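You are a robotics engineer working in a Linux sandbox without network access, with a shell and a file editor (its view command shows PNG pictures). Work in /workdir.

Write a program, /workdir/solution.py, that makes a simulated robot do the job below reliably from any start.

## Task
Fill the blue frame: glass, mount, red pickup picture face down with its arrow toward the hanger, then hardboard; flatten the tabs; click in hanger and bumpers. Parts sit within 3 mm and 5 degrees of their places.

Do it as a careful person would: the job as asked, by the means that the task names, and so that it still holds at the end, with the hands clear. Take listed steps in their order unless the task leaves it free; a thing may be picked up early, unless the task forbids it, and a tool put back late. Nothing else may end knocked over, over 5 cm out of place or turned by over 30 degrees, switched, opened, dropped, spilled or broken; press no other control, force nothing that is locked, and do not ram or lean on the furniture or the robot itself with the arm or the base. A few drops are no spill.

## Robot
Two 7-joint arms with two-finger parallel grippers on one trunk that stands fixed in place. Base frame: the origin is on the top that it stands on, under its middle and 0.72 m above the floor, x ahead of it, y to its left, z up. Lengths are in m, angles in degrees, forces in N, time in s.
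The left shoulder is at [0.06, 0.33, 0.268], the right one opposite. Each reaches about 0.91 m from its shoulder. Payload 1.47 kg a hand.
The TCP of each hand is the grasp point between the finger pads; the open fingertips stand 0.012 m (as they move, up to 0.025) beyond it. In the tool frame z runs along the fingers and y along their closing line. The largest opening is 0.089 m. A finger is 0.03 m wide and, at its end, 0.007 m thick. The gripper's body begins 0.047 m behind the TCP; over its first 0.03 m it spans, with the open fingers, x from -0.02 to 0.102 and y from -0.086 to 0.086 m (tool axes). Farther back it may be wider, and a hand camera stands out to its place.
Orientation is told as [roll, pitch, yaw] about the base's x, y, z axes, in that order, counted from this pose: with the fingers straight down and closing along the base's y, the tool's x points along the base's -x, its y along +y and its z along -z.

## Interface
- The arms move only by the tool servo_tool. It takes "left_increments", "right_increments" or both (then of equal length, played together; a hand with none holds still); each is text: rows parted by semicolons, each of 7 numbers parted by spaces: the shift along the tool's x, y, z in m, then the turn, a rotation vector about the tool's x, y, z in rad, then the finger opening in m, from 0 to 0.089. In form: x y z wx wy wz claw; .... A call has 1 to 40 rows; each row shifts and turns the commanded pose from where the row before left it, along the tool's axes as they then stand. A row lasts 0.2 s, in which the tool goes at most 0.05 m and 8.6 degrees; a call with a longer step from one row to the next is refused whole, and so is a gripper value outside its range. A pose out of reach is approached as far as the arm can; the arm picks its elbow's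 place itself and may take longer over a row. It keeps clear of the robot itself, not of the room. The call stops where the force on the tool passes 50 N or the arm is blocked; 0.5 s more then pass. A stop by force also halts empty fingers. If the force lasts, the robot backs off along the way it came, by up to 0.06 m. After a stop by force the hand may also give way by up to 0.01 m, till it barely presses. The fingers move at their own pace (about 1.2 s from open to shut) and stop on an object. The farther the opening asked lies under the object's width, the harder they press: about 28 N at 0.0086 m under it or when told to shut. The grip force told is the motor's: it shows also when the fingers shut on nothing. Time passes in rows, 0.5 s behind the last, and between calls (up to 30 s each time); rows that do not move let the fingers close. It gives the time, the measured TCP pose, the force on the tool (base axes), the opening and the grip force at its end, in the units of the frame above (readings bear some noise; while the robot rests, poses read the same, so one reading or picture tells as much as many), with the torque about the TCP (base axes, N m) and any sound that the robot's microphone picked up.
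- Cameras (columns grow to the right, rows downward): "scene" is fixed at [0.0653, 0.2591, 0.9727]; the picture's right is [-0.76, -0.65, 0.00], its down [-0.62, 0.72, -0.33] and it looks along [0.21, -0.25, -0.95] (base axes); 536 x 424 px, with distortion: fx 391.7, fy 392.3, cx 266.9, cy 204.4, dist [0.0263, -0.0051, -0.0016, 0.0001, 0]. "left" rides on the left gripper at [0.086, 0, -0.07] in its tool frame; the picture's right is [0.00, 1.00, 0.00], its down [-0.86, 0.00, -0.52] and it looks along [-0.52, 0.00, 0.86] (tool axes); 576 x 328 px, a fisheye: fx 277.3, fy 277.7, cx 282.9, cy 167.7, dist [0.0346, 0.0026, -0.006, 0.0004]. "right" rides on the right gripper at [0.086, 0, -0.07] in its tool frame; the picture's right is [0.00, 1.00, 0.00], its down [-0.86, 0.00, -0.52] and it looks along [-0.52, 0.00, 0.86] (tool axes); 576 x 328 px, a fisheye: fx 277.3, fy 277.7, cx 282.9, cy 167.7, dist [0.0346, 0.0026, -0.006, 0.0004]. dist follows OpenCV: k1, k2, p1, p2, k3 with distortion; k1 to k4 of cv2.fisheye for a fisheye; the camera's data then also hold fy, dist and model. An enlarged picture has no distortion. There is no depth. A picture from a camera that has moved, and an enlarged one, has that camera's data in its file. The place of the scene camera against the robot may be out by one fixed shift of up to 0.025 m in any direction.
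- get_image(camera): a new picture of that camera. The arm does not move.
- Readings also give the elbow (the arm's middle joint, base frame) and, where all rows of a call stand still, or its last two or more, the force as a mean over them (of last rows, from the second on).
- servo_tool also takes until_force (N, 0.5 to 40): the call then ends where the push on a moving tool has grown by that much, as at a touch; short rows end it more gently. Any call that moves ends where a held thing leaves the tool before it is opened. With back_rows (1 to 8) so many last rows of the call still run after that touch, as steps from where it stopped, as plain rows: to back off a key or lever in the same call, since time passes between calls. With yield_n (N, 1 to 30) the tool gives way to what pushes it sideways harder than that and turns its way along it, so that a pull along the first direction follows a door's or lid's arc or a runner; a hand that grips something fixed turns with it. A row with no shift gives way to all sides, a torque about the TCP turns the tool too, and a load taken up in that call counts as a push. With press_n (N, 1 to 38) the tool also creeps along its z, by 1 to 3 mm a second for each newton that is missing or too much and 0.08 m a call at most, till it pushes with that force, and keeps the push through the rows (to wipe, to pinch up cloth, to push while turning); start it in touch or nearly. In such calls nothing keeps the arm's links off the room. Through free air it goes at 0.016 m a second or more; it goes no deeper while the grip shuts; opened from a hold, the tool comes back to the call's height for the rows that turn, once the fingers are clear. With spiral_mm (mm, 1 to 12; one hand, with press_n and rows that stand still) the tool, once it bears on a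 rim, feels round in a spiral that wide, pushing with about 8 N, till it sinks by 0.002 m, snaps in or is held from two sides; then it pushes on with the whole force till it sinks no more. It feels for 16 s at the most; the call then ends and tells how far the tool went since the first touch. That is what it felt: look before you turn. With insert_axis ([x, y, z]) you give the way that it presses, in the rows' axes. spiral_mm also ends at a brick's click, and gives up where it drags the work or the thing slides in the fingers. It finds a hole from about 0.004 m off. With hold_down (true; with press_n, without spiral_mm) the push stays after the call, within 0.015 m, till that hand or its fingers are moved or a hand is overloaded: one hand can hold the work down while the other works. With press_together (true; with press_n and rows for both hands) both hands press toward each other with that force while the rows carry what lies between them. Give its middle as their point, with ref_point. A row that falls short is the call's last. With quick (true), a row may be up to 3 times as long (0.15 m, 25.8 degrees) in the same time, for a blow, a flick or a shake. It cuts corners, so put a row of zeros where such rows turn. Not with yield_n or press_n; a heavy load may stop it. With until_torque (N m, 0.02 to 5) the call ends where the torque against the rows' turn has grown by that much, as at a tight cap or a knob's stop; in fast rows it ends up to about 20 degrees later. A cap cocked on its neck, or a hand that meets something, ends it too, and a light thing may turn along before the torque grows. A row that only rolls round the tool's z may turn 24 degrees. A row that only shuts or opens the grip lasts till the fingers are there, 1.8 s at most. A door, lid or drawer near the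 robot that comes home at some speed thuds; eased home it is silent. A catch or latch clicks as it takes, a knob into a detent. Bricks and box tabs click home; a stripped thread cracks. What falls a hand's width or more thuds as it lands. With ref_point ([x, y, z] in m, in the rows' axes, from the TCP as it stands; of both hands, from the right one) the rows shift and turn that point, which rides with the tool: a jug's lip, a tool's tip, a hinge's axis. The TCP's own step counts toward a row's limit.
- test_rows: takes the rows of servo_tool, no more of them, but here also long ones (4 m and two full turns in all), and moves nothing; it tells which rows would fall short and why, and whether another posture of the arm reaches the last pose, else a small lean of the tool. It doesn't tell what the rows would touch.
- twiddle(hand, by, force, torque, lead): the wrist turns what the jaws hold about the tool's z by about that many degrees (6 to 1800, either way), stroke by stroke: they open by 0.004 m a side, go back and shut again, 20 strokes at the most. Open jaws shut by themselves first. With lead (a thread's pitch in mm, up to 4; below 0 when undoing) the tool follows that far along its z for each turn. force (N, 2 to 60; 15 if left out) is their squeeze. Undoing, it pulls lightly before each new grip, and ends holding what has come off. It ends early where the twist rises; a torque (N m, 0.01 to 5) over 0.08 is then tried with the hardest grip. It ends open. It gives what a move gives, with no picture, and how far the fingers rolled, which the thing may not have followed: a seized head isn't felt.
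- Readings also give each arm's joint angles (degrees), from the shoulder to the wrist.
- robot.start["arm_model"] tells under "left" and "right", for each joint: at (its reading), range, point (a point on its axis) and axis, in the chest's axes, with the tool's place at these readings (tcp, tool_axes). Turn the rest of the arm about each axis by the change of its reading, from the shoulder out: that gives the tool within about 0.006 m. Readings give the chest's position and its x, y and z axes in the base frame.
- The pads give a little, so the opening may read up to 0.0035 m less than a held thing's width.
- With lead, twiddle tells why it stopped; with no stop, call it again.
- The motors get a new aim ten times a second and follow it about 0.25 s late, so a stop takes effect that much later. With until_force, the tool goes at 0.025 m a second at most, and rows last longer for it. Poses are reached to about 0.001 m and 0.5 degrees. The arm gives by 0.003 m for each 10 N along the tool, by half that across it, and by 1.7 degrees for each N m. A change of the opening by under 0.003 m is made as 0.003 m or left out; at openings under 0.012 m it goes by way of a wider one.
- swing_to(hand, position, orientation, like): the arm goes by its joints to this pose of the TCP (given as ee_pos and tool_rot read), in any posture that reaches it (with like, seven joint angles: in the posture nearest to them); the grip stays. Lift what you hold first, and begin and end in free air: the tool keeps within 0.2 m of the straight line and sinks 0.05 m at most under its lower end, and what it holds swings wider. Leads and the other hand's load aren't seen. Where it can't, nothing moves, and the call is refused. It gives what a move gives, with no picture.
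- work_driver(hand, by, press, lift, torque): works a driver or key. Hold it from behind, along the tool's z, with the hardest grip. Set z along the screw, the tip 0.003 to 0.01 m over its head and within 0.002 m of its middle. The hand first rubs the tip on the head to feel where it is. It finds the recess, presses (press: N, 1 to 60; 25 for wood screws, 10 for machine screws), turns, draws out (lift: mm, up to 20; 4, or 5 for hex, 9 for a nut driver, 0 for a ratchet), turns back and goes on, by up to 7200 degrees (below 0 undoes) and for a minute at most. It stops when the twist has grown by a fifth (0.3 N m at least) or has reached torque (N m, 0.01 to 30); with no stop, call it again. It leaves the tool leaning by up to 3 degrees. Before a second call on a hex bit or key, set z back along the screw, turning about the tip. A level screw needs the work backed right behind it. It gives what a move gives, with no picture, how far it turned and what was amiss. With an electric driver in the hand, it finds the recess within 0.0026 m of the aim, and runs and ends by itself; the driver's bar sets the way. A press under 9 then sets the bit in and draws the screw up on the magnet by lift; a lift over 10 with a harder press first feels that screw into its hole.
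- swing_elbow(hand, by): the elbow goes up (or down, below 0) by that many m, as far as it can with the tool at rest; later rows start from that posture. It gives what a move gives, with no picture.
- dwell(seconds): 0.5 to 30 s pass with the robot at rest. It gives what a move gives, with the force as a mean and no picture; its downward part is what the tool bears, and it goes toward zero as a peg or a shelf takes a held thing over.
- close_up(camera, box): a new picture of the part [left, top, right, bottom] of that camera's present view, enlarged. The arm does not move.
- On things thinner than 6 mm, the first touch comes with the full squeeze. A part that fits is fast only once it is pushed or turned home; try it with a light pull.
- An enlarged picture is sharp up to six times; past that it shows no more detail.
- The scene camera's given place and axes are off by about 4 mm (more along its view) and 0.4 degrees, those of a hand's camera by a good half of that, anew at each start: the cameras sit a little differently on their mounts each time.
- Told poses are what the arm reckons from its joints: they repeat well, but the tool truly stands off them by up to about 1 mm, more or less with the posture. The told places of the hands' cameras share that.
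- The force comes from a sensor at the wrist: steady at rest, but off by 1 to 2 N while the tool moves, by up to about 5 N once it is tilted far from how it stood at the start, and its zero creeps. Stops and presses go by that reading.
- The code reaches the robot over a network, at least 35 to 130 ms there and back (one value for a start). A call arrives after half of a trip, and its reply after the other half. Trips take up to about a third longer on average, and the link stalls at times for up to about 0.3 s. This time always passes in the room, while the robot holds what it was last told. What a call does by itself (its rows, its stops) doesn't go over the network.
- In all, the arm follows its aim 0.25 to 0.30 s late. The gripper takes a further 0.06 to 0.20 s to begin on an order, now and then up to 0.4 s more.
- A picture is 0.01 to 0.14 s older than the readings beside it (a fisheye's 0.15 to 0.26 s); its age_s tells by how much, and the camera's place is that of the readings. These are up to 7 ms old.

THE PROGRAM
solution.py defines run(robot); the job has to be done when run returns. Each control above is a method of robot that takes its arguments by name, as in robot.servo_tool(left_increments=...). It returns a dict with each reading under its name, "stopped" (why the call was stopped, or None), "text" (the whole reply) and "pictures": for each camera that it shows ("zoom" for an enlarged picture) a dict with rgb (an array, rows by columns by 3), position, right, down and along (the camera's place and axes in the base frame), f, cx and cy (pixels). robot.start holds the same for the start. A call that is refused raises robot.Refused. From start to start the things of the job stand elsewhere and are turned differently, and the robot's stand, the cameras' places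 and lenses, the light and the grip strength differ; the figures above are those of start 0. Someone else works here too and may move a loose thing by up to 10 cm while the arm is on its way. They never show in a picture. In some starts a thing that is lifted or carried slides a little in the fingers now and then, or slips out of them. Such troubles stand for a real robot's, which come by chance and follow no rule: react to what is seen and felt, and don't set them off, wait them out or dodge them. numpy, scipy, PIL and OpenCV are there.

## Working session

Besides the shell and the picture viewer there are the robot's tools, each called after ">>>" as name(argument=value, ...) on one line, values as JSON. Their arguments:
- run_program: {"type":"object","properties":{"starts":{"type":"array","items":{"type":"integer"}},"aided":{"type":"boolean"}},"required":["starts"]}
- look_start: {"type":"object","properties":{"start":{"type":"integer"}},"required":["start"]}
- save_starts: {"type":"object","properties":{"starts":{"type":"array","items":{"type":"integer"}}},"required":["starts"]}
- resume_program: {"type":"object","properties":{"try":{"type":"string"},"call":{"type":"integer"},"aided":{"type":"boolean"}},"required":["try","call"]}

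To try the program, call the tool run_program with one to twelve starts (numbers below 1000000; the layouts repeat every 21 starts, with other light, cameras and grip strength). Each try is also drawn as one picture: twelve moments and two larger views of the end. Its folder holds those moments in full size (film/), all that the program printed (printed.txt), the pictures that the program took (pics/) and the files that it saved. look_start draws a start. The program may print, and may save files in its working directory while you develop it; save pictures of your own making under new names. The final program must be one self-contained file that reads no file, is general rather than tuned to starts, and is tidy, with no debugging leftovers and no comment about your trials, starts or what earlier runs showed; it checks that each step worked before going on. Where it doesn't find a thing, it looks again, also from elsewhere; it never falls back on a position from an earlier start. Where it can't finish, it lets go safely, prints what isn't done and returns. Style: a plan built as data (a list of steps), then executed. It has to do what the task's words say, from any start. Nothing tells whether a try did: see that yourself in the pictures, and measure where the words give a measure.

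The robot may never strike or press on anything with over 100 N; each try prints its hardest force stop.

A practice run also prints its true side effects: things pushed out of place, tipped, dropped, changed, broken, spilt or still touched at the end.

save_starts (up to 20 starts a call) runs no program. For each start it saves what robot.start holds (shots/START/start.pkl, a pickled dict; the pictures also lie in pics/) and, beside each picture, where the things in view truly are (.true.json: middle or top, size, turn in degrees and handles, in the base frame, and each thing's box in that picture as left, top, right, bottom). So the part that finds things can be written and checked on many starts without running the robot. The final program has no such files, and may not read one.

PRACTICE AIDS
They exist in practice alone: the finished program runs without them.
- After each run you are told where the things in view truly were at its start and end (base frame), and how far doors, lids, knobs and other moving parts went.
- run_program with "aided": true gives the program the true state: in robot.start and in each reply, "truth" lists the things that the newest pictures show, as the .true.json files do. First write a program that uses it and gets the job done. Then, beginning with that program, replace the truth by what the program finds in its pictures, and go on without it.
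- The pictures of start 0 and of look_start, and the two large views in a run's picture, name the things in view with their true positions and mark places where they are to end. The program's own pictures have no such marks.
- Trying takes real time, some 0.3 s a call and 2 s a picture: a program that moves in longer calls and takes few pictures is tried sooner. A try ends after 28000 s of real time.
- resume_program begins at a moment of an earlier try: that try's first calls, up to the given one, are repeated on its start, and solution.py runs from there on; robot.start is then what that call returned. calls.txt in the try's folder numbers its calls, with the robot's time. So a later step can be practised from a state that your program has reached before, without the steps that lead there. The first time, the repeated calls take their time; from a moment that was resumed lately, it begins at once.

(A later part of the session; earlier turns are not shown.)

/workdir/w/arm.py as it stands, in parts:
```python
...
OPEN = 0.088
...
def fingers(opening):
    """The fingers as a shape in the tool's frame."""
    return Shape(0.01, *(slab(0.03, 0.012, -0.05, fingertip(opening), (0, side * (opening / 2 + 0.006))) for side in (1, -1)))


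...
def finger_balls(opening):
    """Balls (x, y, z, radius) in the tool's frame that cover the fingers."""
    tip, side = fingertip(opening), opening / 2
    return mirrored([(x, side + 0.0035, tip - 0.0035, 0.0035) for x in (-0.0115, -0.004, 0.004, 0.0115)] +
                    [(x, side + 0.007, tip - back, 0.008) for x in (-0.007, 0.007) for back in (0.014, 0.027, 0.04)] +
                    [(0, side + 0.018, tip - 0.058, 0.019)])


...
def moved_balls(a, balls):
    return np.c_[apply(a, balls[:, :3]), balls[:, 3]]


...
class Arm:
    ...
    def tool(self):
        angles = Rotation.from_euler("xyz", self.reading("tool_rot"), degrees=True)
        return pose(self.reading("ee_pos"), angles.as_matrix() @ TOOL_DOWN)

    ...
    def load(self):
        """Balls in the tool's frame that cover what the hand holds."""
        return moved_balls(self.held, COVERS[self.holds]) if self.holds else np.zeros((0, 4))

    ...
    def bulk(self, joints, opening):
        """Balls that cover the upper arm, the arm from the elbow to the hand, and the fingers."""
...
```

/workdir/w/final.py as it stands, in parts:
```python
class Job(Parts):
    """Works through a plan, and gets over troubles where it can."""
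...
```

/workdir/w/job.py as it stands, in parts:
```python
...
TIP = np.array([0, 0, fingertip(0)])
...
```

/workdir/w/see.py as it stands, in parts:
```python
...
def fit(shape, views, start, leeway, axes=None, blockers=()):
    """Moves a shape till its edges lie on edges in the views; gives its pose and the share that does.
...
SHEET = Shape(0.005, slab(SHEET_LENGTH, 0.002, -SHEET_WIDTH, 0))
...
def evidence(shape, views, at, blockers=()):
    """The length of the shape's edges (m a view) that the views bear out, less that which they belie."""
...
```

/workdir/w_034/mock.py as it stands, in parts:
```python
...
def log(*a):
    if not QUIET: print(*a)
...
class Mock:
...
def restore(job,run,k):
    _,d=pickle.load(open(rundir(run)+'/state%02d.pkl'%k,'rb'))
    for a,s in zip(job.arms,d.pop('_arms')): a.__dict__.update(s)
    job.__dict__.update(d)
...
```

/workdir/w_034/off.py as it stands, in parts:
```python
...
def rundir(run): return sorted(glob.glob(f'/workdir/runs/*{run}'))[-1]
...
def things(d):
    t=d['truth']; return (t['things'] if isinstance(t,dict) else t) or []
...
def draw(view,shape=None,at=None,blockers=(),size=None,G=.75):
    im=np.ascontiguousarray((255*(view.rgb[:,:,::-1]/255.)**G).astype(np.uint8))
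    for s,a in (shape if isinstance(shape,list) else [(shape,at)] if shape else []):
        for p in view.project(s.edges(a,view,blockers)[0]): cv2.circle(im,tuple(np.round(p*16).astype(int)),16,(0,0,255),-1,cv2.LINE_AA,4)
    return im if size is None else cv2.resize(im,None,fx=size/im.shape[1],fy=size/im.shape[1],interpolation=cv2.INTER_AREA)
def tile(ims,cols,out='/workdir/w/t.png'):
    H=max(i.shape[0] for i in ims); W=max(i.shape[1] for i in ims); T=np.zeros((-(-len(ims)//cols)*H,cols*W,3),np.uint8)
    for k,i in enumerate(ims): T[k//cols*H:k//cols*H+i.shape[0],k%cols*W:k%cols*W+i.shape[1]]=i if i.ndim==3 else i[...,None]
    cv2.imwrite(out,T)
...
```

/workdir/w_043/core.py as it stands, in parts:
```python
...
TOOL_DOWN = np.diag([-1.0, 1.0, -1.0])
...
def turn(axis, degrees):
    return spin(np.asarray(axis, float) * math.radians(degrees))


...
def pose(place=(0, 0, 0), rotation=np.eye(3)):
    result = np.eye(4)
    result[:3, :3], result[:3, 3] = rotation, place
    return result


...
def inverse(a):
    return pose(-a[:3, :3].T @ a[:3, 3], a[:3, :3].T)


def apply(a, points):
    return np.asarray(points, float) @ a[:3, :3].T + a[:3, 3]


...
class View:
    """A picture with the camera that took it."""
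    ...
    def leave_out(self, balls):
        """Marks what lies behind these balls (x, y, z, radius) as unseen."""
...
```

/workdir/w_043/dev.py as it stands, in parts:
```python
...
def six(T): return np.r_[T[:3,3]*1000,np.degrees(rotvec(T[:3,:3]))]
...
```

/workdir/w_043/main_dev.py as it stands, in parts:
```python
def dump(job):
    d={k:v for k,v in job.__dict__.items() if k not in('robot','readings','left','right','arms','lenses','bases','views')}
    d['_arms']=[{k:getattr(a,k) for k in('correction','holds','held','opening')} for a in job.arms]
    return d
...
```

```bash
cd /workdir && cat w/pk.py w/ed.py w/off.py w/sm.py w/z7.py && grep -n "STEP 9" -A60 runs/046_start138/log.txt | cut -c1-210 | head -80; ls runs/046_start138/film
```

```text
# pk.py run cols scale n1 n2 ... -> w/t.png
import sys,pickle,numpy as np,cv2,os,glob
run=sys.argv[1]
run=sorted(glob.glob(f'/workdir/runs/*{run}'))[-1]
cols=int(sys.argv[2]); S=float(sys.argv[3]); ims=[]
ns=sys.argv[4:]
if not ns: ns=[os.path.basename(f)[1:-4] for f in sorted(glob.glob(run+'/p[0-9]*.pkl'))]
for n in ns:
    im=pickle.load(open(f'{run}/p{int(n):03d}.pkl','rb'))['pic']['rgb'][:,:,::-1]
    im=(255*(im/255.)**float(os.environ.get('G',0.75))).astype(np.uint8)
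    im=cv2.resize(im,None,fx=S,fy=S,interpolation=cv2.INTER_AREA)
    cv2.putText(im,str(n),(4,14),0,0.5,(0,255,255),1); ims.append(im)
H=max(i.shape[0] for i in ims); W=max(i.shape[1] for i in ims)
rows=-(-len(ims)//cols); T=np.zeros((rows*H,cols*W,3),np.uint8)
for k,i in enumerate(ims): T[k//cols*H:k//cols*H+i.shape[0],k%cols*W:k%cols*W+i.shape[1]]=i
cv2.imwrite('/workdir/w/t.png',T)
def sub(f,a,b,n=1):
    s=open(f'/workdir/w/{f}.py').read(); assert s.count(a)>=1,(f,a); assert n!=1 or s.count(a)==1,(f,a,s.count(a)); open(f'/workdir/w/{f}.py','w').write(s.replace(a,b))
def swap(f,start,end,new):
    s=open(f'/workdir/w/{f}.py').read(); a=s.index(start); b=s.index(end,a) if end else len(s); open(f'/workdir/w/{f}.py','w').write(s[:a]+new+s[b:])
import glob,pickle,sys,os
for _f in ('core','see','arm')+tuple(os.environ.get('MORE','').split()): exec(compile(open(f'/workdir/w/{_f}.py').read(),_f,'exec'))
np.set_printoptions(precision=2, suppress=True, linewidth=200)
def rundir(run): return sorted(glob.glob(f'/workdir/runs/*{run}'))[-1]
def load(run,n=None):
    out=[]
    for f in sorted(glob.glob(rundir(run)+'/p[0-9]*.pkl'),key=lambda f:int(os.path.basename(f)[1:-4])):
        k=int(os.path.basename(f)[1:-4])
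        if n is not None and k not in n: continue
        d=pickle.load(open(f,'rb')); d['n']=k
        if d['camera']!='scene':
            r=d['read']; h=d['camera']
            d['tool']=pose(r[h+'_ee_pos'],Rotation.from_euler('xyz',r[h+'_tool_rot'],degrees=True).as_matrix()@TOOL_DOWN)
        out.append(d)
    return out
def six(T): return np.r_[T[:3,3]*1000,np.degrees(rotvec(T[:3,:3]))]
def things(d):
    t=d['truth']; return (t['things'] if isinstance(t,dict) else t) or []
def known(P):
    k={}
    for d in P:
        for t in things(d): k[(t['name'],tuple(np.round(t['centre'],2)))]=t
    return list(k.values())
def draw(view,shape=None,at=None,blockers=(),size=None,G=.75):
    im=np.ascontiguousarray((255*(view.rgb[:,:,::-1]/255.)**G).astype(np.uint8))
    for s,a in (shape if isinstance(shape,list) else [(shape,at)] if shape else []):
        for p in view.project(s.edges(a,view,blockers)[0]): cv2.circle(im,tuple(np.round(p*16).astype(int)),16,(0,0,255),-1,cv2.LINE_AA,4)
    return im if size is None else cv2.resize(im,None,fx=size/im.shape[1],fy=size/im.shape[1],interpolation=cv2.INTER_AREA)
def tile(ims,cols,out='/workdir/w/t.png'):
    H=max(i.shape[0] for i in ims); W=max(i.shape[1] for i in ims); T=np.zeros((-(-len(ims)//cols)*H,cols*W,3),np.uint8)
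    for k,i in enumerate(ims): T[k//cols*H:k//cols*H+i.shape[0],k%cols*W:k%cols*W+i.shape[1]]=i if i.ndim==3 else i[...,None]
    cv2.imwrite(out,T)
DATA=['018_start0','018_start8']+['019_start%d'%s for s in (11,16,17,19,23,26)]
# sm.py RUNPREFIX : troubles and statistics
import sys,glob,re,collections
for d in sorted(glob.glob(f'/workdir/runs/{sys.argv[1]}*'),key=lambda d:int(d.split('start')[1])):
    L=open(d+'/log.txt').read().split('\n'); step=''; out=[]; pegs=[]; stands=collections.Counter()
    for l in L:
        if l.startswith('STEP'): step=l.split()[1]
        if l.startswith(('TROUBLE','LOST','Traceback','NOTE')): out.append(f'  [{step}] '+l[:170])
        if l.startswith('PEG'): stands['p'+step]+=1
        if l.startswith('STAND'): stands['s'+step]+=1
        if l.startswith('#') and re.search(r"w [\d.]+ q \[[^]]*\] (\{[^}]*\})? *[a-zA-Z]{2}",l) and 'TOUCH' not in l: out.append(f'  [{step}] STOP '+l.split()[0]+' '+re.sub(r'.* q \[[^]]*\]','',l)[:130])
    print(d.split('/')[-1],'reached',step,{k:v for k,v in stands.items() if v>1}); print('\n'.join(dict.fromkeys(out))) if out else 0
exec(open('/workdir/w/mock.py').read())
ims=[]
for run in ('046_start142','046_start143'):
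    st=pickle.load(open(rundir(run)+'/start.pkl','rb'))
    P=load(run,[5,7,9,11,13,15])
    _,d=pickle.load(open(rundir(run)+'/state01.pkl','rb')); frame=d['frame']; print('rough',six(frame))
    for k,p in enumerate(P):
        job=Job(Mock(st,p['read'])); a=job.right
        screens = np.vstack([job.bases, *a.other.bulk(a.other.joints, a.other.opening)[:2]])
        v=View(p['pic']).leave_out(np.vstack([moved_balls(p['tool'], finger_balls(OPEN)), screens]))
        if k==0: frame=fit_frame(v,frame); print('seen',six(frame)); at=frame; s=0
        else: at,s=fit(FRAME,[v],frame,(0.006,0.006,0.002,0,0,2))
        hs=[find_holes(v,at@w) for w in (pose(),pose(rotation=turn(Z,180)))]
        print(run,p['n'],round(s,2),six(inverse(frame)@at),[list(h) for h in hs])
        im=draw(v,FRAME,at,G=1); im[v.free==0,2]=120
        if p['n'] in (5,7,13): ims.append(cv2.resize(im,(400,400),interpolation=cv2.INTER_AREA))
tile(ims,3)
175:STEP 9 lay in the hardboard call 155 t 284.5
176-#156 286 se l [255.1  82.8 224.4] [  0  20 180] F [-0.5  0.5 -0.4] w 22.0 q [ 61 -40   1 155 -20  56  72]   
177-#157 291 sw l [218.  284.6 188.2] [ 0  0 90] F [-0.2  0.1  0.2] w 22.0 q [ -6 -75  18 170  17  85 -93]   
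178-#159 pic left [121, 8, 441, 328] lay in the hardboard
179-RACKED hardboard 0.5416485886393873 [ 0.   -2.71  0.    0.    0.    0.  ]
180-#160 295 se l [218.4 284.7 138.9] [ 0  0 90] F [-0.5  0.2  0.1] w 22.0 q [ -3 -75  22 177  21  77 -92] {'until_force': 4}  
181-#161 296 se l [218.4 284.7 138.9] [ 0  0 90] F [-0.4  0.1  0.1] w 2.8 q [ -3 -75  22 178  21  77 -92]   
182-#162 298 se l [217.7 284.9 189.3] [ 0  0 90] F [-0.1  0.2 -0.5] w 2.8 q [ -6 -75  17 170  17  85 -93]   
183-#163 300 se l [217.8  94.1 189.3] [ 0  0 90] F [-0.2  0.3 -0.5] w 2.8 q [ -2 -56  49 152  40  76 -70]   
184-#164 302 sw l [296.2  72.1 177. ] [30  0  0] F [-0.1 -0.1 -0.2] w 2.8 q [  50    1    8  125  -16   81 -116]   
185-#166 305 sw r [405.7   5.3 234.4] [  0 -35 130] F [0.5 0.1 0.6] w 88.8 q [ 20   6   9 113  35  72  65]   
186-#167 pic right [156, 4, 407, 255] lay in the hardboard
187-INHAND hardboard 0.6 [ 2.67  0.12 -4.25 -0.   -0.18 -0.12] [-0.19  0.17 -0.    0.   -0.   -0.15]
188-#168 306 se l [298.1  70.3 180.7] [30  0  0] F [-0.2  0.  -0.4] w 2.8 q [  50    1    8  124  -16   82 -116]   
189-#169 307 se l [298.2  74.5 151.5] [30  0  0] F [-0.1  0.1 -0.5] w 2.8 q [  49    3    8  127  -17   77 -114]   
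190-#170 310 se l [298.3  73.9 136.6] [30  0  0] F [-0.4 -0.3  0.6] w 2.8 q [  49    4    8  128  -17   75 -114] {'until_force': 2} TOUCH 
191-STAND hardboard (1, 30, 30) True 0.9430205641010325
192-#171 311 se l [298.   77.7 136.6] [30  0  0] F [-0.3 -0.4  0.5] w 2.8 q [  49    4    8  129  -17   74 -114]   
193-#172 313 se l [298.   77.7 136.5] [30  0  0] F [-0.4 -0.1  0. ] w 28.0 q [  49    4    8  129  -17   74 -114]   
194-#173 316 se l [298.9  22.2  55.6] [30  0  0] F [-0.1 -0.3  0. ] w 28.0 q [  51   21   10  121  -19   67 -107]   
195-#174 318 se l [299.1  10.3  55.5] [30  0  0] F [-0.2 -0.1  0.1] w 28.0 q [  51   22   10  118  -19   68 -107]   
196-#175 319 se l [298.8  10.7 105.8] [30  0  0] F [-0.1  0.1 -0.2] w 28.0 q [  51   17   11  117  -17   74 -109]   
197-#176 320 se r [405.3   4.4 274.9] [  0 -35 130] F [ 0.6 -0.1  0.4] w 88.8 q [ 20   4   9 109  35  78  68]   
198-#177 324 sw r [ 430.7 -379.4  329.8] [  0   0 180] F [ 0.1 -0.4 -0.1] w 88.8 q [ -7 -20  -1 120   0  80  -7]   
199-#178 325 se l [299.1  10.3 105.7] [30  0  0] F [-0.2  0.1  0.1] w 0.0 q [  51   17   11  117  -17   74 -109]   
200-#179 329 sw l [296.    3.4  74.6] [   0    0 -180] F [-0.3  0.1  0.1] w 0.0 q [ 54   3   1 142  -1  35  55]   
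201-#181 330 se l [295.6   3.4  58.7] [   0    0 -180] F [-0.4  0.3  0.1] w 0.0 q [ 54   5   1 143  -1  32  55]   
202-#182 333 se l [295.7   3.5  44.5] [   0    0 -180] F [-0.1  0.2  0.6] w 0.0 q [ 54   8   1 143  -1  29  55] {'until_force': 2.5} TOUCH 
203-#183 334 se l [296.2   3.8  75.1] [   0    0 -180] F [-0.2  0.   0.2] w 0.0 q [ 53   3   1 142   0  35  54]   
204-#184 335 se l [296.3  32.5  58.7] [   0    0 -180] F [0.  0.  0.1] w 0.0 q [ 51   2   0 148   0  31  51]   
205-#185 337 se l [296.5  31.7  48.4] [   0    0 -180] F [-0.2  0.   1.3] w 0.0 q [ 51   4   0 148   0  29  52] {'until_force': 2.5} TOUCH 
206-RISE hardboard 5.6
207-#186 339 se l [295.8  36.   46.7] [   0    0 -180] F [-0.8 -1.4  2.9] w 0.0 q [ 51   3   0 148   0  28  51] {'press_n': 5, 'insert_axis': [-0.0, -0.003490651415223732, 0.9999939076577904]}  
208-#187 340 se l [296.4  37.1  60.6] [   0    0 -180] F [-0.2  0.3  0.2] w 0.0 q [ 51   1   0 148   0  31  51]   
209-#188 341 se l [296.   31.2  58.6] [   0    0 -180] F [0.  0.3 0.4] w 0.0 q [ 51   2   1 147   0  32  52]   
210-#189 344 se l [295.5  31.2  46.4] [   0    0 -180] F [-0.3  0.2  1.2] w 0.0 q [ 51   4   1 147  -1  29  53] {'until_force': 2.5} TOUCH 
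211-RISE hardboard 3.6
212-#190 346 se l [296.2  33.4  46.1] [  0   0 180] F [-1.5 -3.1  5. ] w 0.0 q [ 51   4   1 148  -1  28  52] {'press_n': 5, 'insert_axis': [1.6940658945086007e-21, 0.008726535498373936, 0.9999619230641714]}  
213-#191 347 se l [295.3  36.4  58.3] [   0    0 -180] F [-0.2  0.   0. ] w 0.0 q [ 50   1   1 148   0  31  52]   
214-#192 348 se l [296.   31.6  58.7] [   0    0 -180] F [0.  0.3 0.3] w 0.0 q [ 50   2   1 147   0  31  52]   
215-#193 350 se l [296.2  31.8  46.2] [   0    0 -180] F [-0.3 -0.2  1. ] w 0.0 q [ 50   4   1 148  -1  28  53] {'until_force': 2.5} TOUCH 
216-RISE hardboard 3.4
217-#194 352 se l [294.9  32.7  45.8] [   0    1 -180] F [ 1.1 -0.5  5.5] w 0.0 q [ 50   4   1 148  -1  28  53] {'press_n': 5, 'insert_axis': [-0.00523596383141958, 1.6940658945086007e-21, 0.999986292247427]}  
218-#195 353 se l [293.3  35.2  58.5] [   0    0 -180] F [-0.3  0.3  0.1] w 0.0 q [ 50   1   2 148   0  30  52]   
219-#196 354 se l [295.4  31.4  58.5] [   0    0 -180] F [0.  0.4 0.1] w 0.0 q [ 50   2   2 147  -1  31  53]   
220-#197 357 se l [295.9  31.1  46.2] [   0    0 -180] F [-0.2  0.2  0.7] w 0.0 q [ 50   4   2 148  -1  28  53] {'until_force': 2.5} TOUCH 
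221-RISE hardboard 3.4
222-#198 359 se l [299.5  32.3  45.9] [   0    0 -180] F [-2.3 -1.1  4.2] w 0.0 q [ 50   4   2 147  -1  28  52] {'press_n': 5, 'insert_axis': [-0.005235963831419579, 0.0017453044413689102, 0.9999847691815926]} 
223-#199 360 se l [300.2  34.4  58.5] [   0    0 -180] F [-0.2  0.1  0. ] w 0.0 q [ 49   2   2 147  -1  30  52]   
224-#200 361 se l [295.5  31.7  58.3] [   0    0 -180] F [-0.1  0.2  0.2] w 0.0 q [ 50   2   2 147   0  31  52]   
225-#201 363 se l [296.6  31.1  46. ] [   0    0 -180] F [-0.1 -0.1  0.7] w 0.0 q [ 49   4   2 147  -1  29  52] {'until_force': 2.5} TOUCH 
226-RISE hardboard 3.2
227-#202 365 se l [296.3  31.2  45.4] [   0    0 -180] F [-0.5  0.9  6.4] w 0.0 q [ 49   4   2 147  -1  28  53] {'press_n': 5, 'insert_axis': [-4.81482486096809e-35, 0.00523596383141958, 0.9999862922474269]}  
228-#203 366 se l [295.7  31.8  58.1] [   0    0 -180] F [-0.1  0.1 -0.1] w 0.0 q [ 49   2   2 147   0  31  52]   
229-#204 367 se l [296.5  31.5  74.5] [   0    0 -180] F [-0.4  0.1  0. ] w 0.0 q [ 49  -1   2 146   0  34  52]   
230-TROUBLE the hardboard does not lie flat in the recess call 204 ['lay_sheet', 'with_either_arm', '<lambda>', 'bed_sheet', 'require']
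231-#205 369 sw l [255.2  82.8 224.3] [   0   20 -180] F [-0.6  0.5 -0.4] w 0.0 q [ 61 -40   1 155 -20  56  72]   
232-#206 pic left [139, 0, 424, 285] lay in the hardboard
233-#207 371 sw l [296.    4.   74.8] [   0    0 -180] F [-0.2  0.2  0.2] w 0.0 q [ 54   3   0 142   0  35  54]   
234-#209 373 se l [296.3   4.6  58.9] [   0    0 -180] F [-0.3  0.1  0. ] w 0.0 q [ 54   5   0 143   0  32  54]   
235-#210 375 se l [296.5   4.6  44.4] [   0    0 -180] F [-0.2  0.3  0.6] w 0.0 q [ 54   8   0 143   0  29  54] {'until_force': 2.5} TOUCH 
00_0s.png
01_23s.png
02_49s.png
03_77s.png
04_121s.png
05_153s.png
06_207s.png
07_262s.png
08_324s.png
09_401s.png
10_500s.png
11_587s.png
```

```bash
cd /workdir && python w/pk.py 046_start138 3 0.9 159 167 206
```

```text
(no output)
```

View /workdir/w/t.png

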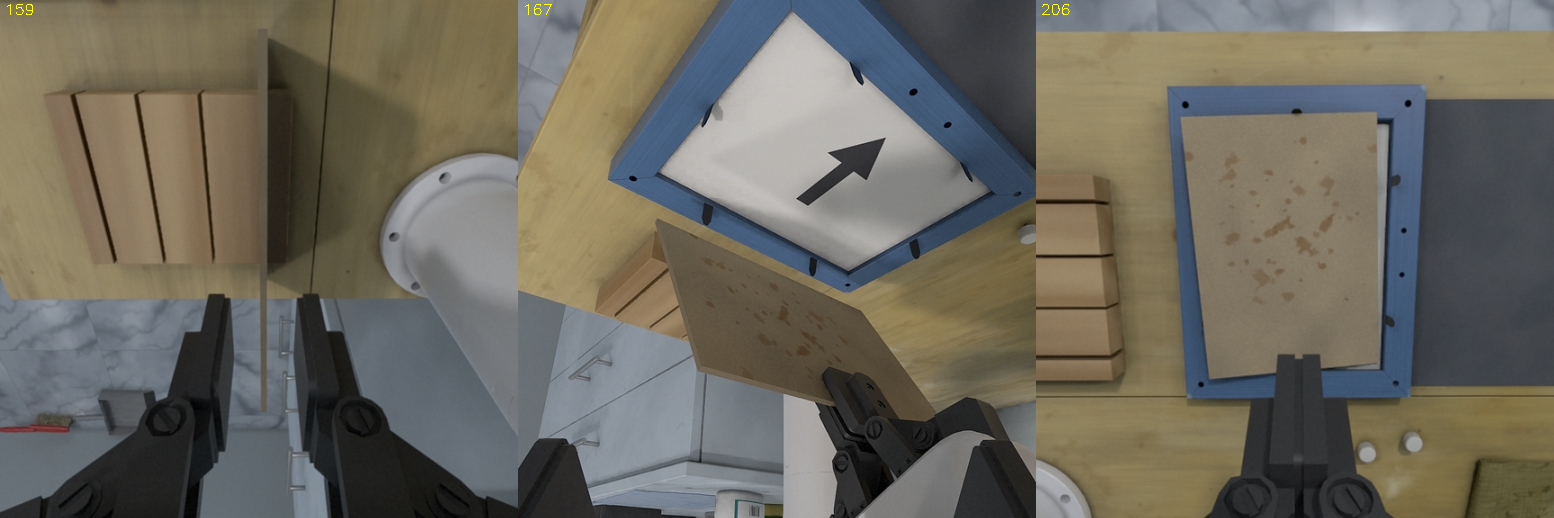

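```bash
cd /workdir && cat w/mock.py && cat > w/z8.py <<'E'
exec(open('/workdir/w/mock.py').read())
run='046_start138'
for p in load(run,[159,167,206]):
    for t in things(p):
        if 'hard' in t['name'] or 'frame' in t['name'] or 'tab' in t['name']: print(p['n'],{k:v for k,v in t.items() if k not in('box','handles')})
_,d=pickle.load(open(rundir(run)+'/state09.pkl','rb'))
print(six(d['racked']['hardboard']),six(d['frame']))
E
python w/z8.py | cut -c1-260; grep -h "INHAND\|STAND" runs/04[3-6]*/log.txt | cut -c1-120 | awk '{print}' | tail -150 | grep -c . 
```

```text
# kinematic stand-in for the robot, for planning tests
import os; os.environ['MORE']='job parts final'
exec(open('/workdir/w/off.py').read())
QUIET=True
def log(*a):
    if not QUIET: print(*a)
class Refused(Exception): pass
class Mock:
    Refused=Refused
    def __init__(s,start,read=None):
        s.start=dict(start); s.tag=''; s.n=0
        if read: s.start.update(read)
        s.r={k:v for k,v in s.start.items() if k!='pictures'}; s.r['stopped']=None
        s.ch={h:Chain(start['arm_model'][h],pose(start['chest position'],np.array(start['chest axes']).T)) for h in('left','right')}
        for h in s.ch: s.set(h,np.array(s.r[h+'_joint angles'],float))
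        s.start.update(s.r)
    def set(s,h,q,T=None):
        T=s.ch[h].forward(q)[0] if T is None else T
        s.r=dict(s.r); s.r[h+'_joint angles']=q; s.r[h+'_ee_pos']=T[:3,3].copy(); s.r[h+'_tool_rot']=Rotation.from_matrix(T[:3,:3]@TOOL_DOWN.T).as_euler('xyz',degrees=True); s.r['T'+h]=T
    def say(s,*a): pass
    def swing_to(s,hand,position,orientation,like):
        T=pose(position,Rotation.from_euler('xyz',orientation,degrees=True).as_matrix()@TOOL_DOWN); s.n+=1
        s.set(hand,np.array(like),T); s.r['stopped']=None; return s.r
    def test_rows(s,**k): return {'text':'ok'}
    def servo_tool(s,**k):
        s.n+=1
        for h in s.ch:
            if h+'_increments' in k:
                T=s.r['T'+h]; path=[]
                for row in k[h+'_increments'].split(';'):
                    v=np.array(row.split(),float); T=T@nudge(v); path.append(T)
                q=s.ch[h].follow(s.r[h+'_joint angles'],path)
                if q is None: s.r=dict(s.r,stopped='fell short (mock)'); return s.r
                s.set(h,q[-1],T); s.r[h+'_grip_width']=v[6]
        s.r['stopped']=None; return s.r
def restore(job,run,k):
    _,d=pickle.load(open(rundir(run)+'/state%02d.pkl'%k,'rb'))
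    for a,s in zip(job.arms,d.pop('_arms')): a.__dict__.update(s)
    job.__dict__.update(d)
def shot(n): return pickle.load(open(f'/workdir/shots/{n}/start.pkl','rb'))
def why(a,joints,opening,spare=(),other=None):
    boxes={n:b for n,b in a.cell.things.items() if n not in spare}
    upper,lower,tips=a.bulk(joints,opening); partner=np.vstack(a.other.bulk(*(other or (a.other.joints,a.other.opening)))[:2])
    links,outer=np.vstack([upper,lower]),np.vstack([lower,tips])
    g=dict(low=(lower[:,2]-lower[:,3]).min()-CLUTTER,body=box_gap(np.vstack([upper,outer]),ROBOT_BODY)-.006,bases=ball_gap(outer,a.cell.bases)-.006,sh=ball_gap(outer[2:],upper[-1:]),partner=ball_gap(np.vstack([upper,outer]),partner)-.004,
      side=-1 if ((np.abs(links[:,1])+links[:,3]>0.58)&(links[:,2]-links[:,3]<0.42)).any() else 1)
    for n,b in boxes.items(): g['L'+n]=box_gap(links,[b])-.008; g['T'+n]=box_gap(tips,[b])-.004
    return {k:round(float(v)*1000,1) for k,v in g.items() if v<0}
159 {'name': 'blue frame', 'centre': [0.296, 0.083, 0.011], 'size': [0.226, 0.176, 0.018], 'yaw': 0.0, 'tilt': 0, 'foot_top_z': [0.002, 0.02]}
159 {'name': 'small hardboard back', 'centre': [0.218, 0.285, 0.069], 'size': [0.18, 0.13, 0.003], 'yaw': 90.0, 'tilt': 90, 'foot_top_z': [0.004, 0.134]}
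159 {'name': 'far left steel tab', 'centre': [0.245, 0.151, 0.026], 'moves': 'turns', 'axis': [-1.0, 0.0, 0.0], 'pivot': [0.245, 0.15, 0.019], 'now': 100.0, 'shut_open': [0.0, 100.0]}
159 {'name': 'far right steel tab', 'centre': [0.345, 0.151, 0.026], 'moves': 'turns', 'axis': [-1.0, 0.0, 0.0], 'pivot': [0.345, 0.15, 0.019], 'now': 100.0, 'shut_open': [0.0, 100.0]}
159 {'name': 'left steel tab', 'centre': [0.203, 0.083, 0.026], 'moves': 'turns', 'axis': [0.0, -1.0, 0.0], 'pivot': [0.204, 0.083, 0.019], 'now': 100.0, 'shut_open': [0.0, 100.0]}
159 {'name': 'near left steel tab', 'centre': [0.246, 0.015, 0.026], 'moves': 'turns', 'axis': [1.0, 0.0, 0.0], 'pivot': [0.246, 0.017, 0.019], 'now': 100.0, 'shut_open': [0.0, 100.0]}
159 {'name': 'near right steel tab', 'centre': [0.346, 0.016, 0.026], 'moves': 'turns', 'axis': [1.0, 0.0, 0.0], 'pivot': [0.346, 0.017, 0.019], 'now': 100.0, 'shut_open': [0.0, 100.0]}
167 {'name': 'blue frame', 'centre': [0.296, 0.083, 0.011], 'size': [0.226, 0.176, 0.018], 'yaw': 0.0, 'tilt': 0, 'foot_top_z': [0.002, 0.02]}
167 {'name': 'small hardboard back', 'centre': [0.296, 0.107, 0.116], 'size': [0.18, 0.13, 0.003], 'yaw': 0.0, 'tilt': 120, 'foot_top_z': [0.059, 0.173]}
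167 {'name': 'near right steel tab', 'centre': [0.346, 0.016, 0.026], 'moves': 'turns', 'axis': [1.0, 0.0, 0.0], 'pivot': [0.346, 0.017, 0.019], 'now': 100.0, 'shut_open': [0.0, 100.0]}
167 {'name': 'near left steel tab', 'centre': [0.246, 0.015, 0.026], 'moves': 'turns', 'axis': [1.0, 0.0, 0.0], 'pivot': [0.246, 0.017, 0.019], 'now': 100.0, 'shut_open': [0.0, 100.0]}
167 {'name': 'right steel tab', 'centre': [0.388, 0.084, 0.026], 'moves': 'turns', 'axis': [0.0, 1.0, 0.0], 'pivot': [0.387, 0.084, 0.019], 'now': 100.0, 'shut_open': [0.0, 100.0]}
167 {'name': 'far right steel tab', 'centre': [0.345, 0.151, 0.026], 'moves': 'turns', 'axis': [-1.0, 0.0, 0.0], 'pivot': [0.345, 0.15, 0.019], 'now': 100.0, 'shut_open': [0.0, 100.0]}
167 {'name': 'far left steel tab', 'centre': [0.245, 0.151, 0.026], 'moves': 'turns', 'axis': [-1.0, 0.0, 0.0], 'pivot': [0.245, 0.15, 0.019], 'now': 100.0, 'shut_open': [0.0, 100.0]}
167 {'name': 'left steel tab', 'centre': [0.203, 0.083, 0.026], 'moves': 'turns', 'axis': [0.0, -1.0, 0.0], 'pivot': [0.204, 0.083, 0.019], 'now': 100.0, 'shut_open': [0.0, 100.0]}
206 {'name': 'blue frame', 'centre': [0.296, 0.083, 0.011], 'size': [0.226, 0.176, 0.018], 'yaw': 0.0, 'tilt': 0, 'foot_top_z': [0.002, 0.02]}
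206 {'name': 'small hardboard back', 'centre': [0.297, 0.09, 0.027], 'size': [0.18, 0.13, 0.003], 'yaw': 3.0, 'tilt': 173, 'foot_top_z': [0.015, 0.039]}
206 {'name': 'left steel tab', 'centre': [0.203, 0.083, 0.026], 'moves': 'turns', 'axis': [0.0, -1.0, 0.0], 'pivot': [0.204, 0.083, 0.019], 'now': 100.0, 'shut_open': [0.0, 100.0]}
206 {'name': 'near left steel tab', 'centre': [0.246, 0.015, 0.026], 'moves': 'turns', 'axis': [1.0, 0.0, 0.0], 'pivot': [0.246, 0.017, 0.019], 'now': 100.0, 'shut_open': [0.0, 100.0]}
206 {'name': 'far left steel tab', 'centre': [0.245, 0.151, 0.026], 'moves': 'turns', 'axis': [-1.0, 0.0, 0.0], 'pivot': [0.245, 0.15, 0.019], 'now': 100.0, 'shut_open': [0.0, 100.0]}
206 {'name': 'near right steel tab', 'centre': [0.346, 0.016, 0.026], 'moves': 'turns', 'axis': [1.0, 0.0, 0.0], 'pivot': [0.346, 0.017, 0.019], 'now': 100.0, 'shut_open': [0.0, 100.0]}
206 {'name': 'far right steel tab', 'centre': [0.345, 0.151, 0.026], 'moves': 'turns', 'axis': [-1.0, 0.0, 0.0], 'pivot': [0.345, 0.15, 0.019], 'now': 100.0, 'shut_open': [0.0, 100.0]}
206 {'name': 'right steel tab', 'centre': [0.388, 0.084, 0.026], 'moves': 'turns', 'axis': [0.0, 1.0, 0.0], 'pivot': [0.387, 0.084, 0.019], 'now': 100.0, 'shut_open': [0.0, 100.0]}
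[217.98 284.54 134.06  -0.    -0.   -90.  ] [ 295.55   82.89   20.04    0.13   -0.01 -179.7 ]
150
```

```bash
cd /workdir && cat > w/z8.py <<'E'
exec(open('/workdir/w/mock.py').read())
run='046_start138'
st=pickle.load(open(rundir(run)+'/start.pkl','rb'))
p=load(run,[167])[0]
job=Job(Mock(st,p['read'])); restore(job,run,9)
job.readings=dict(job.readings,**p['read'])
arm=job.left; a=job.right
grip=pose([0.2184,0.2847,0.1389],turn(Z,90)@TOOL_DOWN)
held=inverse(grip)@job.racked['hardboard']
screens = np.vstack([job.bases, *arm.bulk(arm.joints, 0.0)[:2]])
v=View(p['pic'],a.correction).leave_out(np.vstack([moved_balls(a.tool, finger_balls(OPEN)), screens]))
sheet=arm.tool@held; hand=[(fingers(arm.width),arm.tool)]
s2,share=fit(SHEET,[v],sheet,(0.004,0,0.004,0,3,0),pose(apply(arm.tool,TIP),sheet[:3,:3]),hand)
print(six(inverse(sheet)@s2),share, evidence(SHEET,[v],sheet,hand),evidence(SHEET,[v],s2,hand))
ims=[draw(v,SHEET,s,hand,G=.75) for s in (sheet,s2)]
for im in ims: im[v.free==0,2]=160
tile([cv2.resize(i,None,fx=1.3,fy=1.3) for i in ims],2)
E
python w/z8.py
```

```text
[ 2.59  0.   -4.26 -0.   -0.37  0.  ] 0.6281235066022529 0.12183577987448915 0.1621422604029493
```

View /workdir/w/t.png

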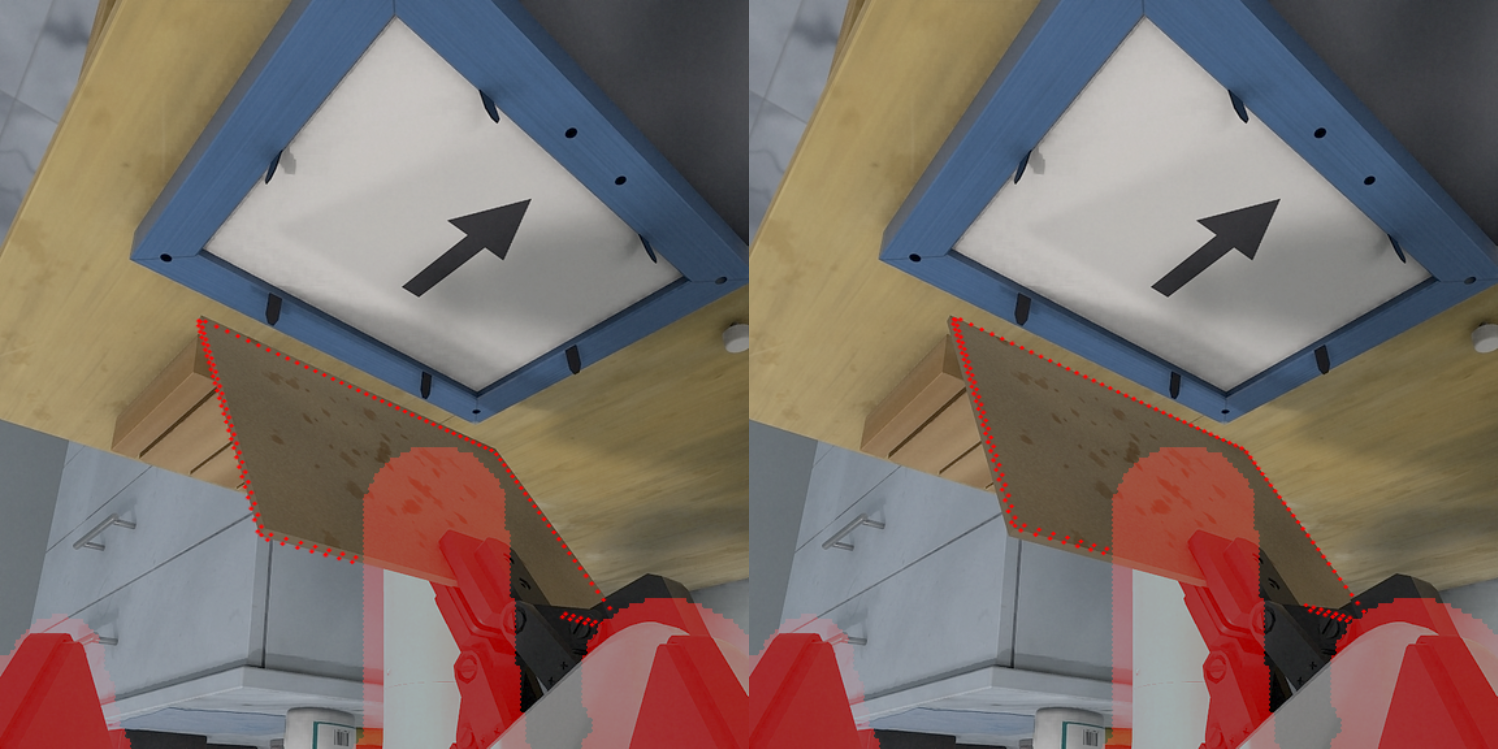

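```bash
cd /workdir && grep -h "^STAND" runs/04[3-6]*/log.txt | awk '{print $2, $NF}' | python -c "
import sys,collections,numpy as np
d=collections.defaultdict(list)
for l in sys.stdin: a,b=l.split(); d[a].append(float(b))
for k,v in d.items(): print(k,np.round(np.percentile(v,[0,5,25,50,75,95,100]),1),len(v))
"; grep -h "^INHAND" runs/04[3-6]*/log.txt | python -c "
import sys,re,numpy as np
for l in sys.stdin:
    v=[float(x) for x in re.findall(r'-?\d+\.?\d*',l)]
    if max(abs(v[1]),abs(v[3]),abs(v[5])*1.5)>1.3: print(l.strip()[:80])
"; grep -n "STEP 10" -A48 runs/046_start126/log.txt | cut -c1-200 | tail -36
```

```text
glass [-0.8 -0.8 -0.4  0.3  1.   9.8 10.5] 24
mount [-1.2 -0.8 -0.4 -0.   0.5  3.  10.3] 20
picture [-1.4 -1.3 -0.4  0.1  1.   9.4  9.7] 23
hardboard [-0.9 -0.9 -0.3  0.3  1.3  5.2  6.2] 23
INHAND mount 0.83 [-0.08  0.18  1.65  0.   -0.08 -0.  ] [ 0.3   0.05  0.   -0.  
INHAND hardboard 0.76 [-1.3  -0.13 -5.37 -0.   -0.26 -0.05] [-0.94 -0.81 -0.   -
INHAND glass 0.58 [-2.72  0.3   0.96 -0.1   0.21  0.  ] [-2.6  -0.72  0.01 -0.  
INHAND mount 0.85 [-2.56 -0.   -0.51 -0.    0.32 -0.  ] [ 0.28 -1.08  0.   -0.  
INHAND picture 0.84 [-1.74 -0.04 -0.66 -0.    0.23  0.  ] [ 0.69 -0.04 -0.   -0.
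INHAND hardboard 0.89 [-1.69 -0.04 -0.68  0.    0.3   0.  ] [-1.69 -0.52  0.01 -
INHAND mount 0.8 [-1.    0.39  1.36  0.    0.22 -0.17] [ 0.36 -0.96 -0.   -0.   
INHAND hardboard 0.58 [ 1.78  0.44  0.24 -0.1   0.18 -0.17] [-0.1   0.29 -0.    
INHAND glass 0.6 [-1.53 -0.04  0.45  0.    0.18  0.  ] [-2.02 -0.13  0.   -0.   
INHAND mount 0.84 [-1.34  0.48 -0.03 -0.1   0.25 -0.05] [-0.06 -0.19  0.    0.  
INHAND picture 0.83 [-1.75  0.27 -0.51  0.    0.18 -0.  ] [ 0.1  -0.4   0.    0.
INHAND hardboard 0.88 [-1.41 -0.17  0.07  0.    0.16  0.  ] [-2.01 -0.37  0.    
INHAND glass 0.74 [-1.54 -0.47 -0.04 -0.    0.04 -0.  ] [-0.07 -1.04  0.   -0.  
INHAND mount 0.75 [-1.98  0.26  2.94 -0.    0.34 -0.  ] [ 0.16 -0.19  0.   -0.  
INHAND picture 0.71 [-2.37  0.44  3.71 -0.1   0.24 -0.26] [-0.   -0.55 -0.   -0.
INHAND glass 0.76 [ 0.21  0.05 -6.69  0.    0.11 -0.  ] [-0.3   0.34 -0.   -0.  
INHAND picture 0.7 [-1.23  0.18  2.81  0.    0.19 -0.17] [-0.01 -0.09  0.    0. 
INHAND hardboard 0.6 [ 2.67  0.12 -4.25 -0.   -0.18 -0.12] [-0.19  0.17 -0.    0
INHAND hardboard 0.65 [ 2.47  0.23 -3.49 -0.2  -0.11 -0.  ] [-0.21  0.88  0.   -
238-#215 379 se l [186.3  75.3  80.8] [  0 -15 -92] F [-0.8 -0.1  0.2] w 0.0 q [ 62 -29   1 175  20  21 133]   
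239-#217 380 se l [186.1  75.1  56.8] [  0 -15 -92] F [-0.5 -0.7  0.4] w 0.0 q [ 67 -21  -3 176  26  13 128]   
240-#218 382 se l [207.6  75.4  55.6] [  0 -15 -92] F [-5.3 -0.6 -0.4] w 0.0 q [ 66 -18  -7 173  26  13 123]   
241-#219 383 se l [219.6  74.8  52.6] [  0 -15 -92] F [-0.5 -0.4  0. ] w 0.0 q [ 67 -16  -9 172  27  12 120]   
242-#220 384 se l [219.6  75.1  57. ] [  0 -15 -92] F [-0.5 -0.4 -0.1] w 0.0 q [ 65 -17  -8 172  25  13 122]   
243-#221 385 se l [219.3  74.3  52.2] [  0 -15 -92] F [-0.5 -0.2  0.1] w 0.0 q [ 67 -15  -9 172  28  12 120] {'until_force': 3.0} TOUCH 
244-#222 387 se l [220.7  74.   46.1] [  0 -15 -92] F [0.9 1.8 6.1] w 0.0 q [ 70 -13 -11 172  31  10 118]   
245-#223 389 se l [220.7  74.   45.8] [  0 -14 -91] F [-2.2  3.   5.4] w 0.0 q [ 69 -13 -11 171  29  12 119]  stopped in row 4 (left hand): the force on the tool passed its limit at 58 N (the readings
246-TROUBLE the left hand pushed too hard call 223 ['flatten_tabs', 'fold_tab', 'bear_down']
247-#224 390 se l [220.7  83.9  83.6] [  0 -14 -91] F [-0.5 -0.1 -0.1] w 0.0 q [ 58 -26  -4 172  18  23 126]   
248-#225 392 se r [301.4  21.9  76.8] [21 -1  0] F [0.2 0.  0.1] w 0.0 q [  46    2   10  149   45   16 -166]   
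249-#226 396 sw r [ 430.2 -380.2  330.2] [  0   0 180] F [-0.1 -0.3  0.1] w 0.0 q [ -6 -20  -2 121   0  80  -7]   
250-#227 398 sw l [259.9  75.3 225. ] [  0  20 180] F [-0.6 -0.3 -0.4] w 0.0 q [ 59 -38   3 154 -19  55  71]   
251-#228 pic left [139, 0, 427, 288] flatten the tabs
252-#229 400 sw l [429.9 379.6 330.4] [   0    0 -180] F [-0.8 -0.7 -0.1] w 0.0 q [ -7 -20   0 120   0  80  -7]   
253-#230 402 se r [ 430.4 -379.9  329.7] [   0    0 -180] F [-0.1 -0.4  0. ] w 87.6 q [ -6 -20  -2 121   0  80  -7]   
254-#231 405 sw r [259.7  75.5 224. ] [   0   20 -180] F [ 0.1 -0.7  0.5] w 87.6 q [ 67  -8   4 129 -23  54  84]   
255-#232 pic right [139, 0, 426, 287] flatten the tabs
256-TABS [0.02, 0.03, 2.16, 0.02, 0.01, 0.15]
257-#233 408 se r [260.2  75.1 224.1] [   0   20 -180] F [-0.2 -0.9  0.4] w 0.0 q [ 67  -8   4 129 -23  54  84]   
258-#234 413 sw r [301.2  36.3  93.3] [20  0  0] F [0.2 0.  0.4] w 0.0 q [  55    0    0  147   36   20 -156]   
259-#236 414 se r [301.8  36.7  54.6] [20  0  0] F [-0.1  0.4 -0.2] w 0.0 q [  55    8    3  146   47   14 -167]   
260-#237 417 se r [301.6  37.4  41.5] [20  0  0] F [ 0.3 -0.5  1.2] w 0.0 q [  54   10    5  145   51   12 -171] {'until_force': 3.0} TOUCH 
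261-#238 419 se r [301.7  37.4  40. ] [21  0  0] F [ -7.5 -10.1  32.4] w 0.0 q [  53   11    6  145   54   12 -174] {'press_n': 32, 'insert_axis': [-0.003490651415223732, -0.34201805962191295, 0.93968
262-#239 421 se r [301.7  37.2  40. ] [21  0  0] F [-2.5  0.5 29.4] w 0.0 q [  48   11   12  145   56   10 -175] {'press_n': 32, 'insert_axis': [-0.003490651415223732, -0.34201805962191295, 0.93968689
263-#240 425 sw l [186.5  75.  180.3] [  0 -15 -91] F [-0.3 -0.5  0.1] w 0.0 q [ 57 -48   2 167  12  48 140]   
264-#242 426 se l [186.5  75.1  80.7] [  0 -15 -91] F [-0.6 -0.6  0.1] w 0.0 q [ 62 -28   0 175  21  21 132]   
265-#244 427 se l [186.5  75.3  56.7] [  0 -15 -91] F [-0.5 -0.4  0.2] w 0.0 q [ 68 -21  -4 176  26  13 128]   
266-#245 429 se l [209.5  74.9  56.3] [  0 -15 -91] F [-0.6 -0.5  0. ] w 0.0 q [ 66 -18  -7 173  26  13 123]   
267-#246 431 se l [219.7  74.3  52.4] [  0 -15 -91] F [-0.7 -0.3  0.1] w 0.0 q [ 68 -15 -10 172  28  12 120]   
268-#247 432 se l [220.2  75.   57. ] [  0 -15 -91] F [-0.7 -0.4 -0.1] w 0.0 q [ 66 -17  -9 172  26  14 121]   
269-#248 434 se l [220.1  74.3  46.1] [  0 -15 -91] F [-0.8  0.1  0.9] w 0.0 q [ 70 -13 -12 171  31  10 117] {'until_force': 3.0} TOUCH 
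270-#249 436 se l [219.8  74.7  45.8] [  0 -14 -91] F [-3.1  3.2  6. ] w 0.0 q [ 69 -13 -11 171  29  11 118]  stopped in row 5 (left hand): the force on the tool passed its limit at 58 N (the readings
271-TROUBLE the left hand pushed too hard call 249 ['flatten_tabs', 'fold_tab', 'bear_down']
272-#250 437 se l [220.9  83.7  83.5] [  0 -15 -91] F [-0.9 -0.4  0. ] w 0.0 q [ 58 -26  -4 172  18  23 126]   
273-#251 438 se r [301.9  22.2  76.6] [21  0  0] F [0.1 0.2 0.1] w 0.0 q [  46    2   10  149   45   16 -166]   
```

```bash
cd /workdir && ls runs | tr '\n' ' ' && cat > w/z9.py <<'E'
exec(open('/workdir/w/mock.py').read())
import re
def inhand_cases(prefixes):
    out=[]
    for d in sorted(sum([glob.glob(f'/workdir/runs/{p}*') for p in prefixes],[])):
        run=os.path.basename(d)
        if not os.path.exists(d+'/log.txt') or not os.path.exists(d+'/start.pkl'): continue
        L=open(d+'/log.txt').read().split('\n'); st=pickle.load(open(d+'/start.pkl','rb')); step=None; grip=None
        for i,l in enumerate(L):
            if l.startswith('STEP'): step=int(l.split()[1]); grip=None
            if l.startswith('RACKED'):
                n=int(L[i-1].split()[0][1:]); p=load(run,[n])[0]; side=p['camera']
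                m=re.search(r'se . \[([^]]*)\] \[([^]]*)\]',L[i+2])
                if m is None: continue
                grip=pose(np.array(m.group(1).split(),float)/1000,p['tool'][:3,:3])
            if l.startswith('INHAND') and grip is not None:
                name=l.split()[1]; n=int(L[i-1].split()[0][1:]); p=load(run,[n])[0]
                job=Job(Mock(st,p['read'])); restore(job,run,step); job.readings=dict(job.readings,**p['read'])
                arm=getattr(job,side); a=arm.other
                held=inverse(grip)@job.racked[name]; grip=None
                screens = np.vstack([job.bases, *arm.bulk(arm.joints, 0.0)[:2]])
                v=View(p['pic'],a.correction).leave_out(np.vstack([moved_balls(a.tool, finger_balls(OPEN)), screens]))
                sheet=arm.tool@held
                tr=[t for t in things(p) if t.get('size',[0])[0]==0.18 and t['centre'][2]>0.085]
                out.append(dict(run=run,n=n,name=name,view=v,sheet=sheet,tool=arm.tool,width=arm.width,frame=job.frame,true=np.array(tr[0]['centre']) if tr else None))
    return out
if __name__=='__main__':
    C=inhand_cases(['034','037','04'])
    pickle.dump([{**c,'view':c['view'].__dict__} for c in C],open('/workdir/w/inhand.pkl','wb')); print(len(C),sum(c['true'] is not None for c in C))
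E
python w/z9.py
```

```text
002_start1 004_start4 005_start4 006_start4 007_start3 007_start4 008_start4 009_start4 010_start4 011_start4 012_start4 013_start4 014_start4 015_start4 016_start4 017_start4 018_start0 018_start8 019_start11 019_start16 019_start17 019_start19 019_start23 019_start26 020_start1 020_start2 021_start0 022_start0 023_start0 024_start0 025_start0 026_start0 027_start4 028_start4 029_start4 030_start0 030_start1 030_start11 030_start16 030_start17 030_start3 030_start8 031_start44 031_start46 031_start47 031_start48 031_start49 031_start51 031_start52 031_start54 031_start55 031_start56 031_start57 031_start60 032_start0 033_start0 034_start48 034_start49 034_start51 034_start52 034_start57 034_start63 034_start64 034_start66 034_start71 034_start80 034_start82 034_start83 035_start63 036_start63 037_start0 038_start63 039_start63 040_start0 041_start0 042_start100 042_start101 042_start102 042_start84 042_start85 042_start86 042_start88 042_start89 042_start95 042_start96 042_start97 042_start98 043_start105 043_start108 043_start111 043_start112 043_start113 043_start114 043_start115 043_start117 043_start121 043_start122 043_start124 043_start125 044_start117 045_start117 046_start126 046_start127 046_start129 046_start136 046_start138 046_start139 046_start142 046_start143 046_start144 046_start145 172 163
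```

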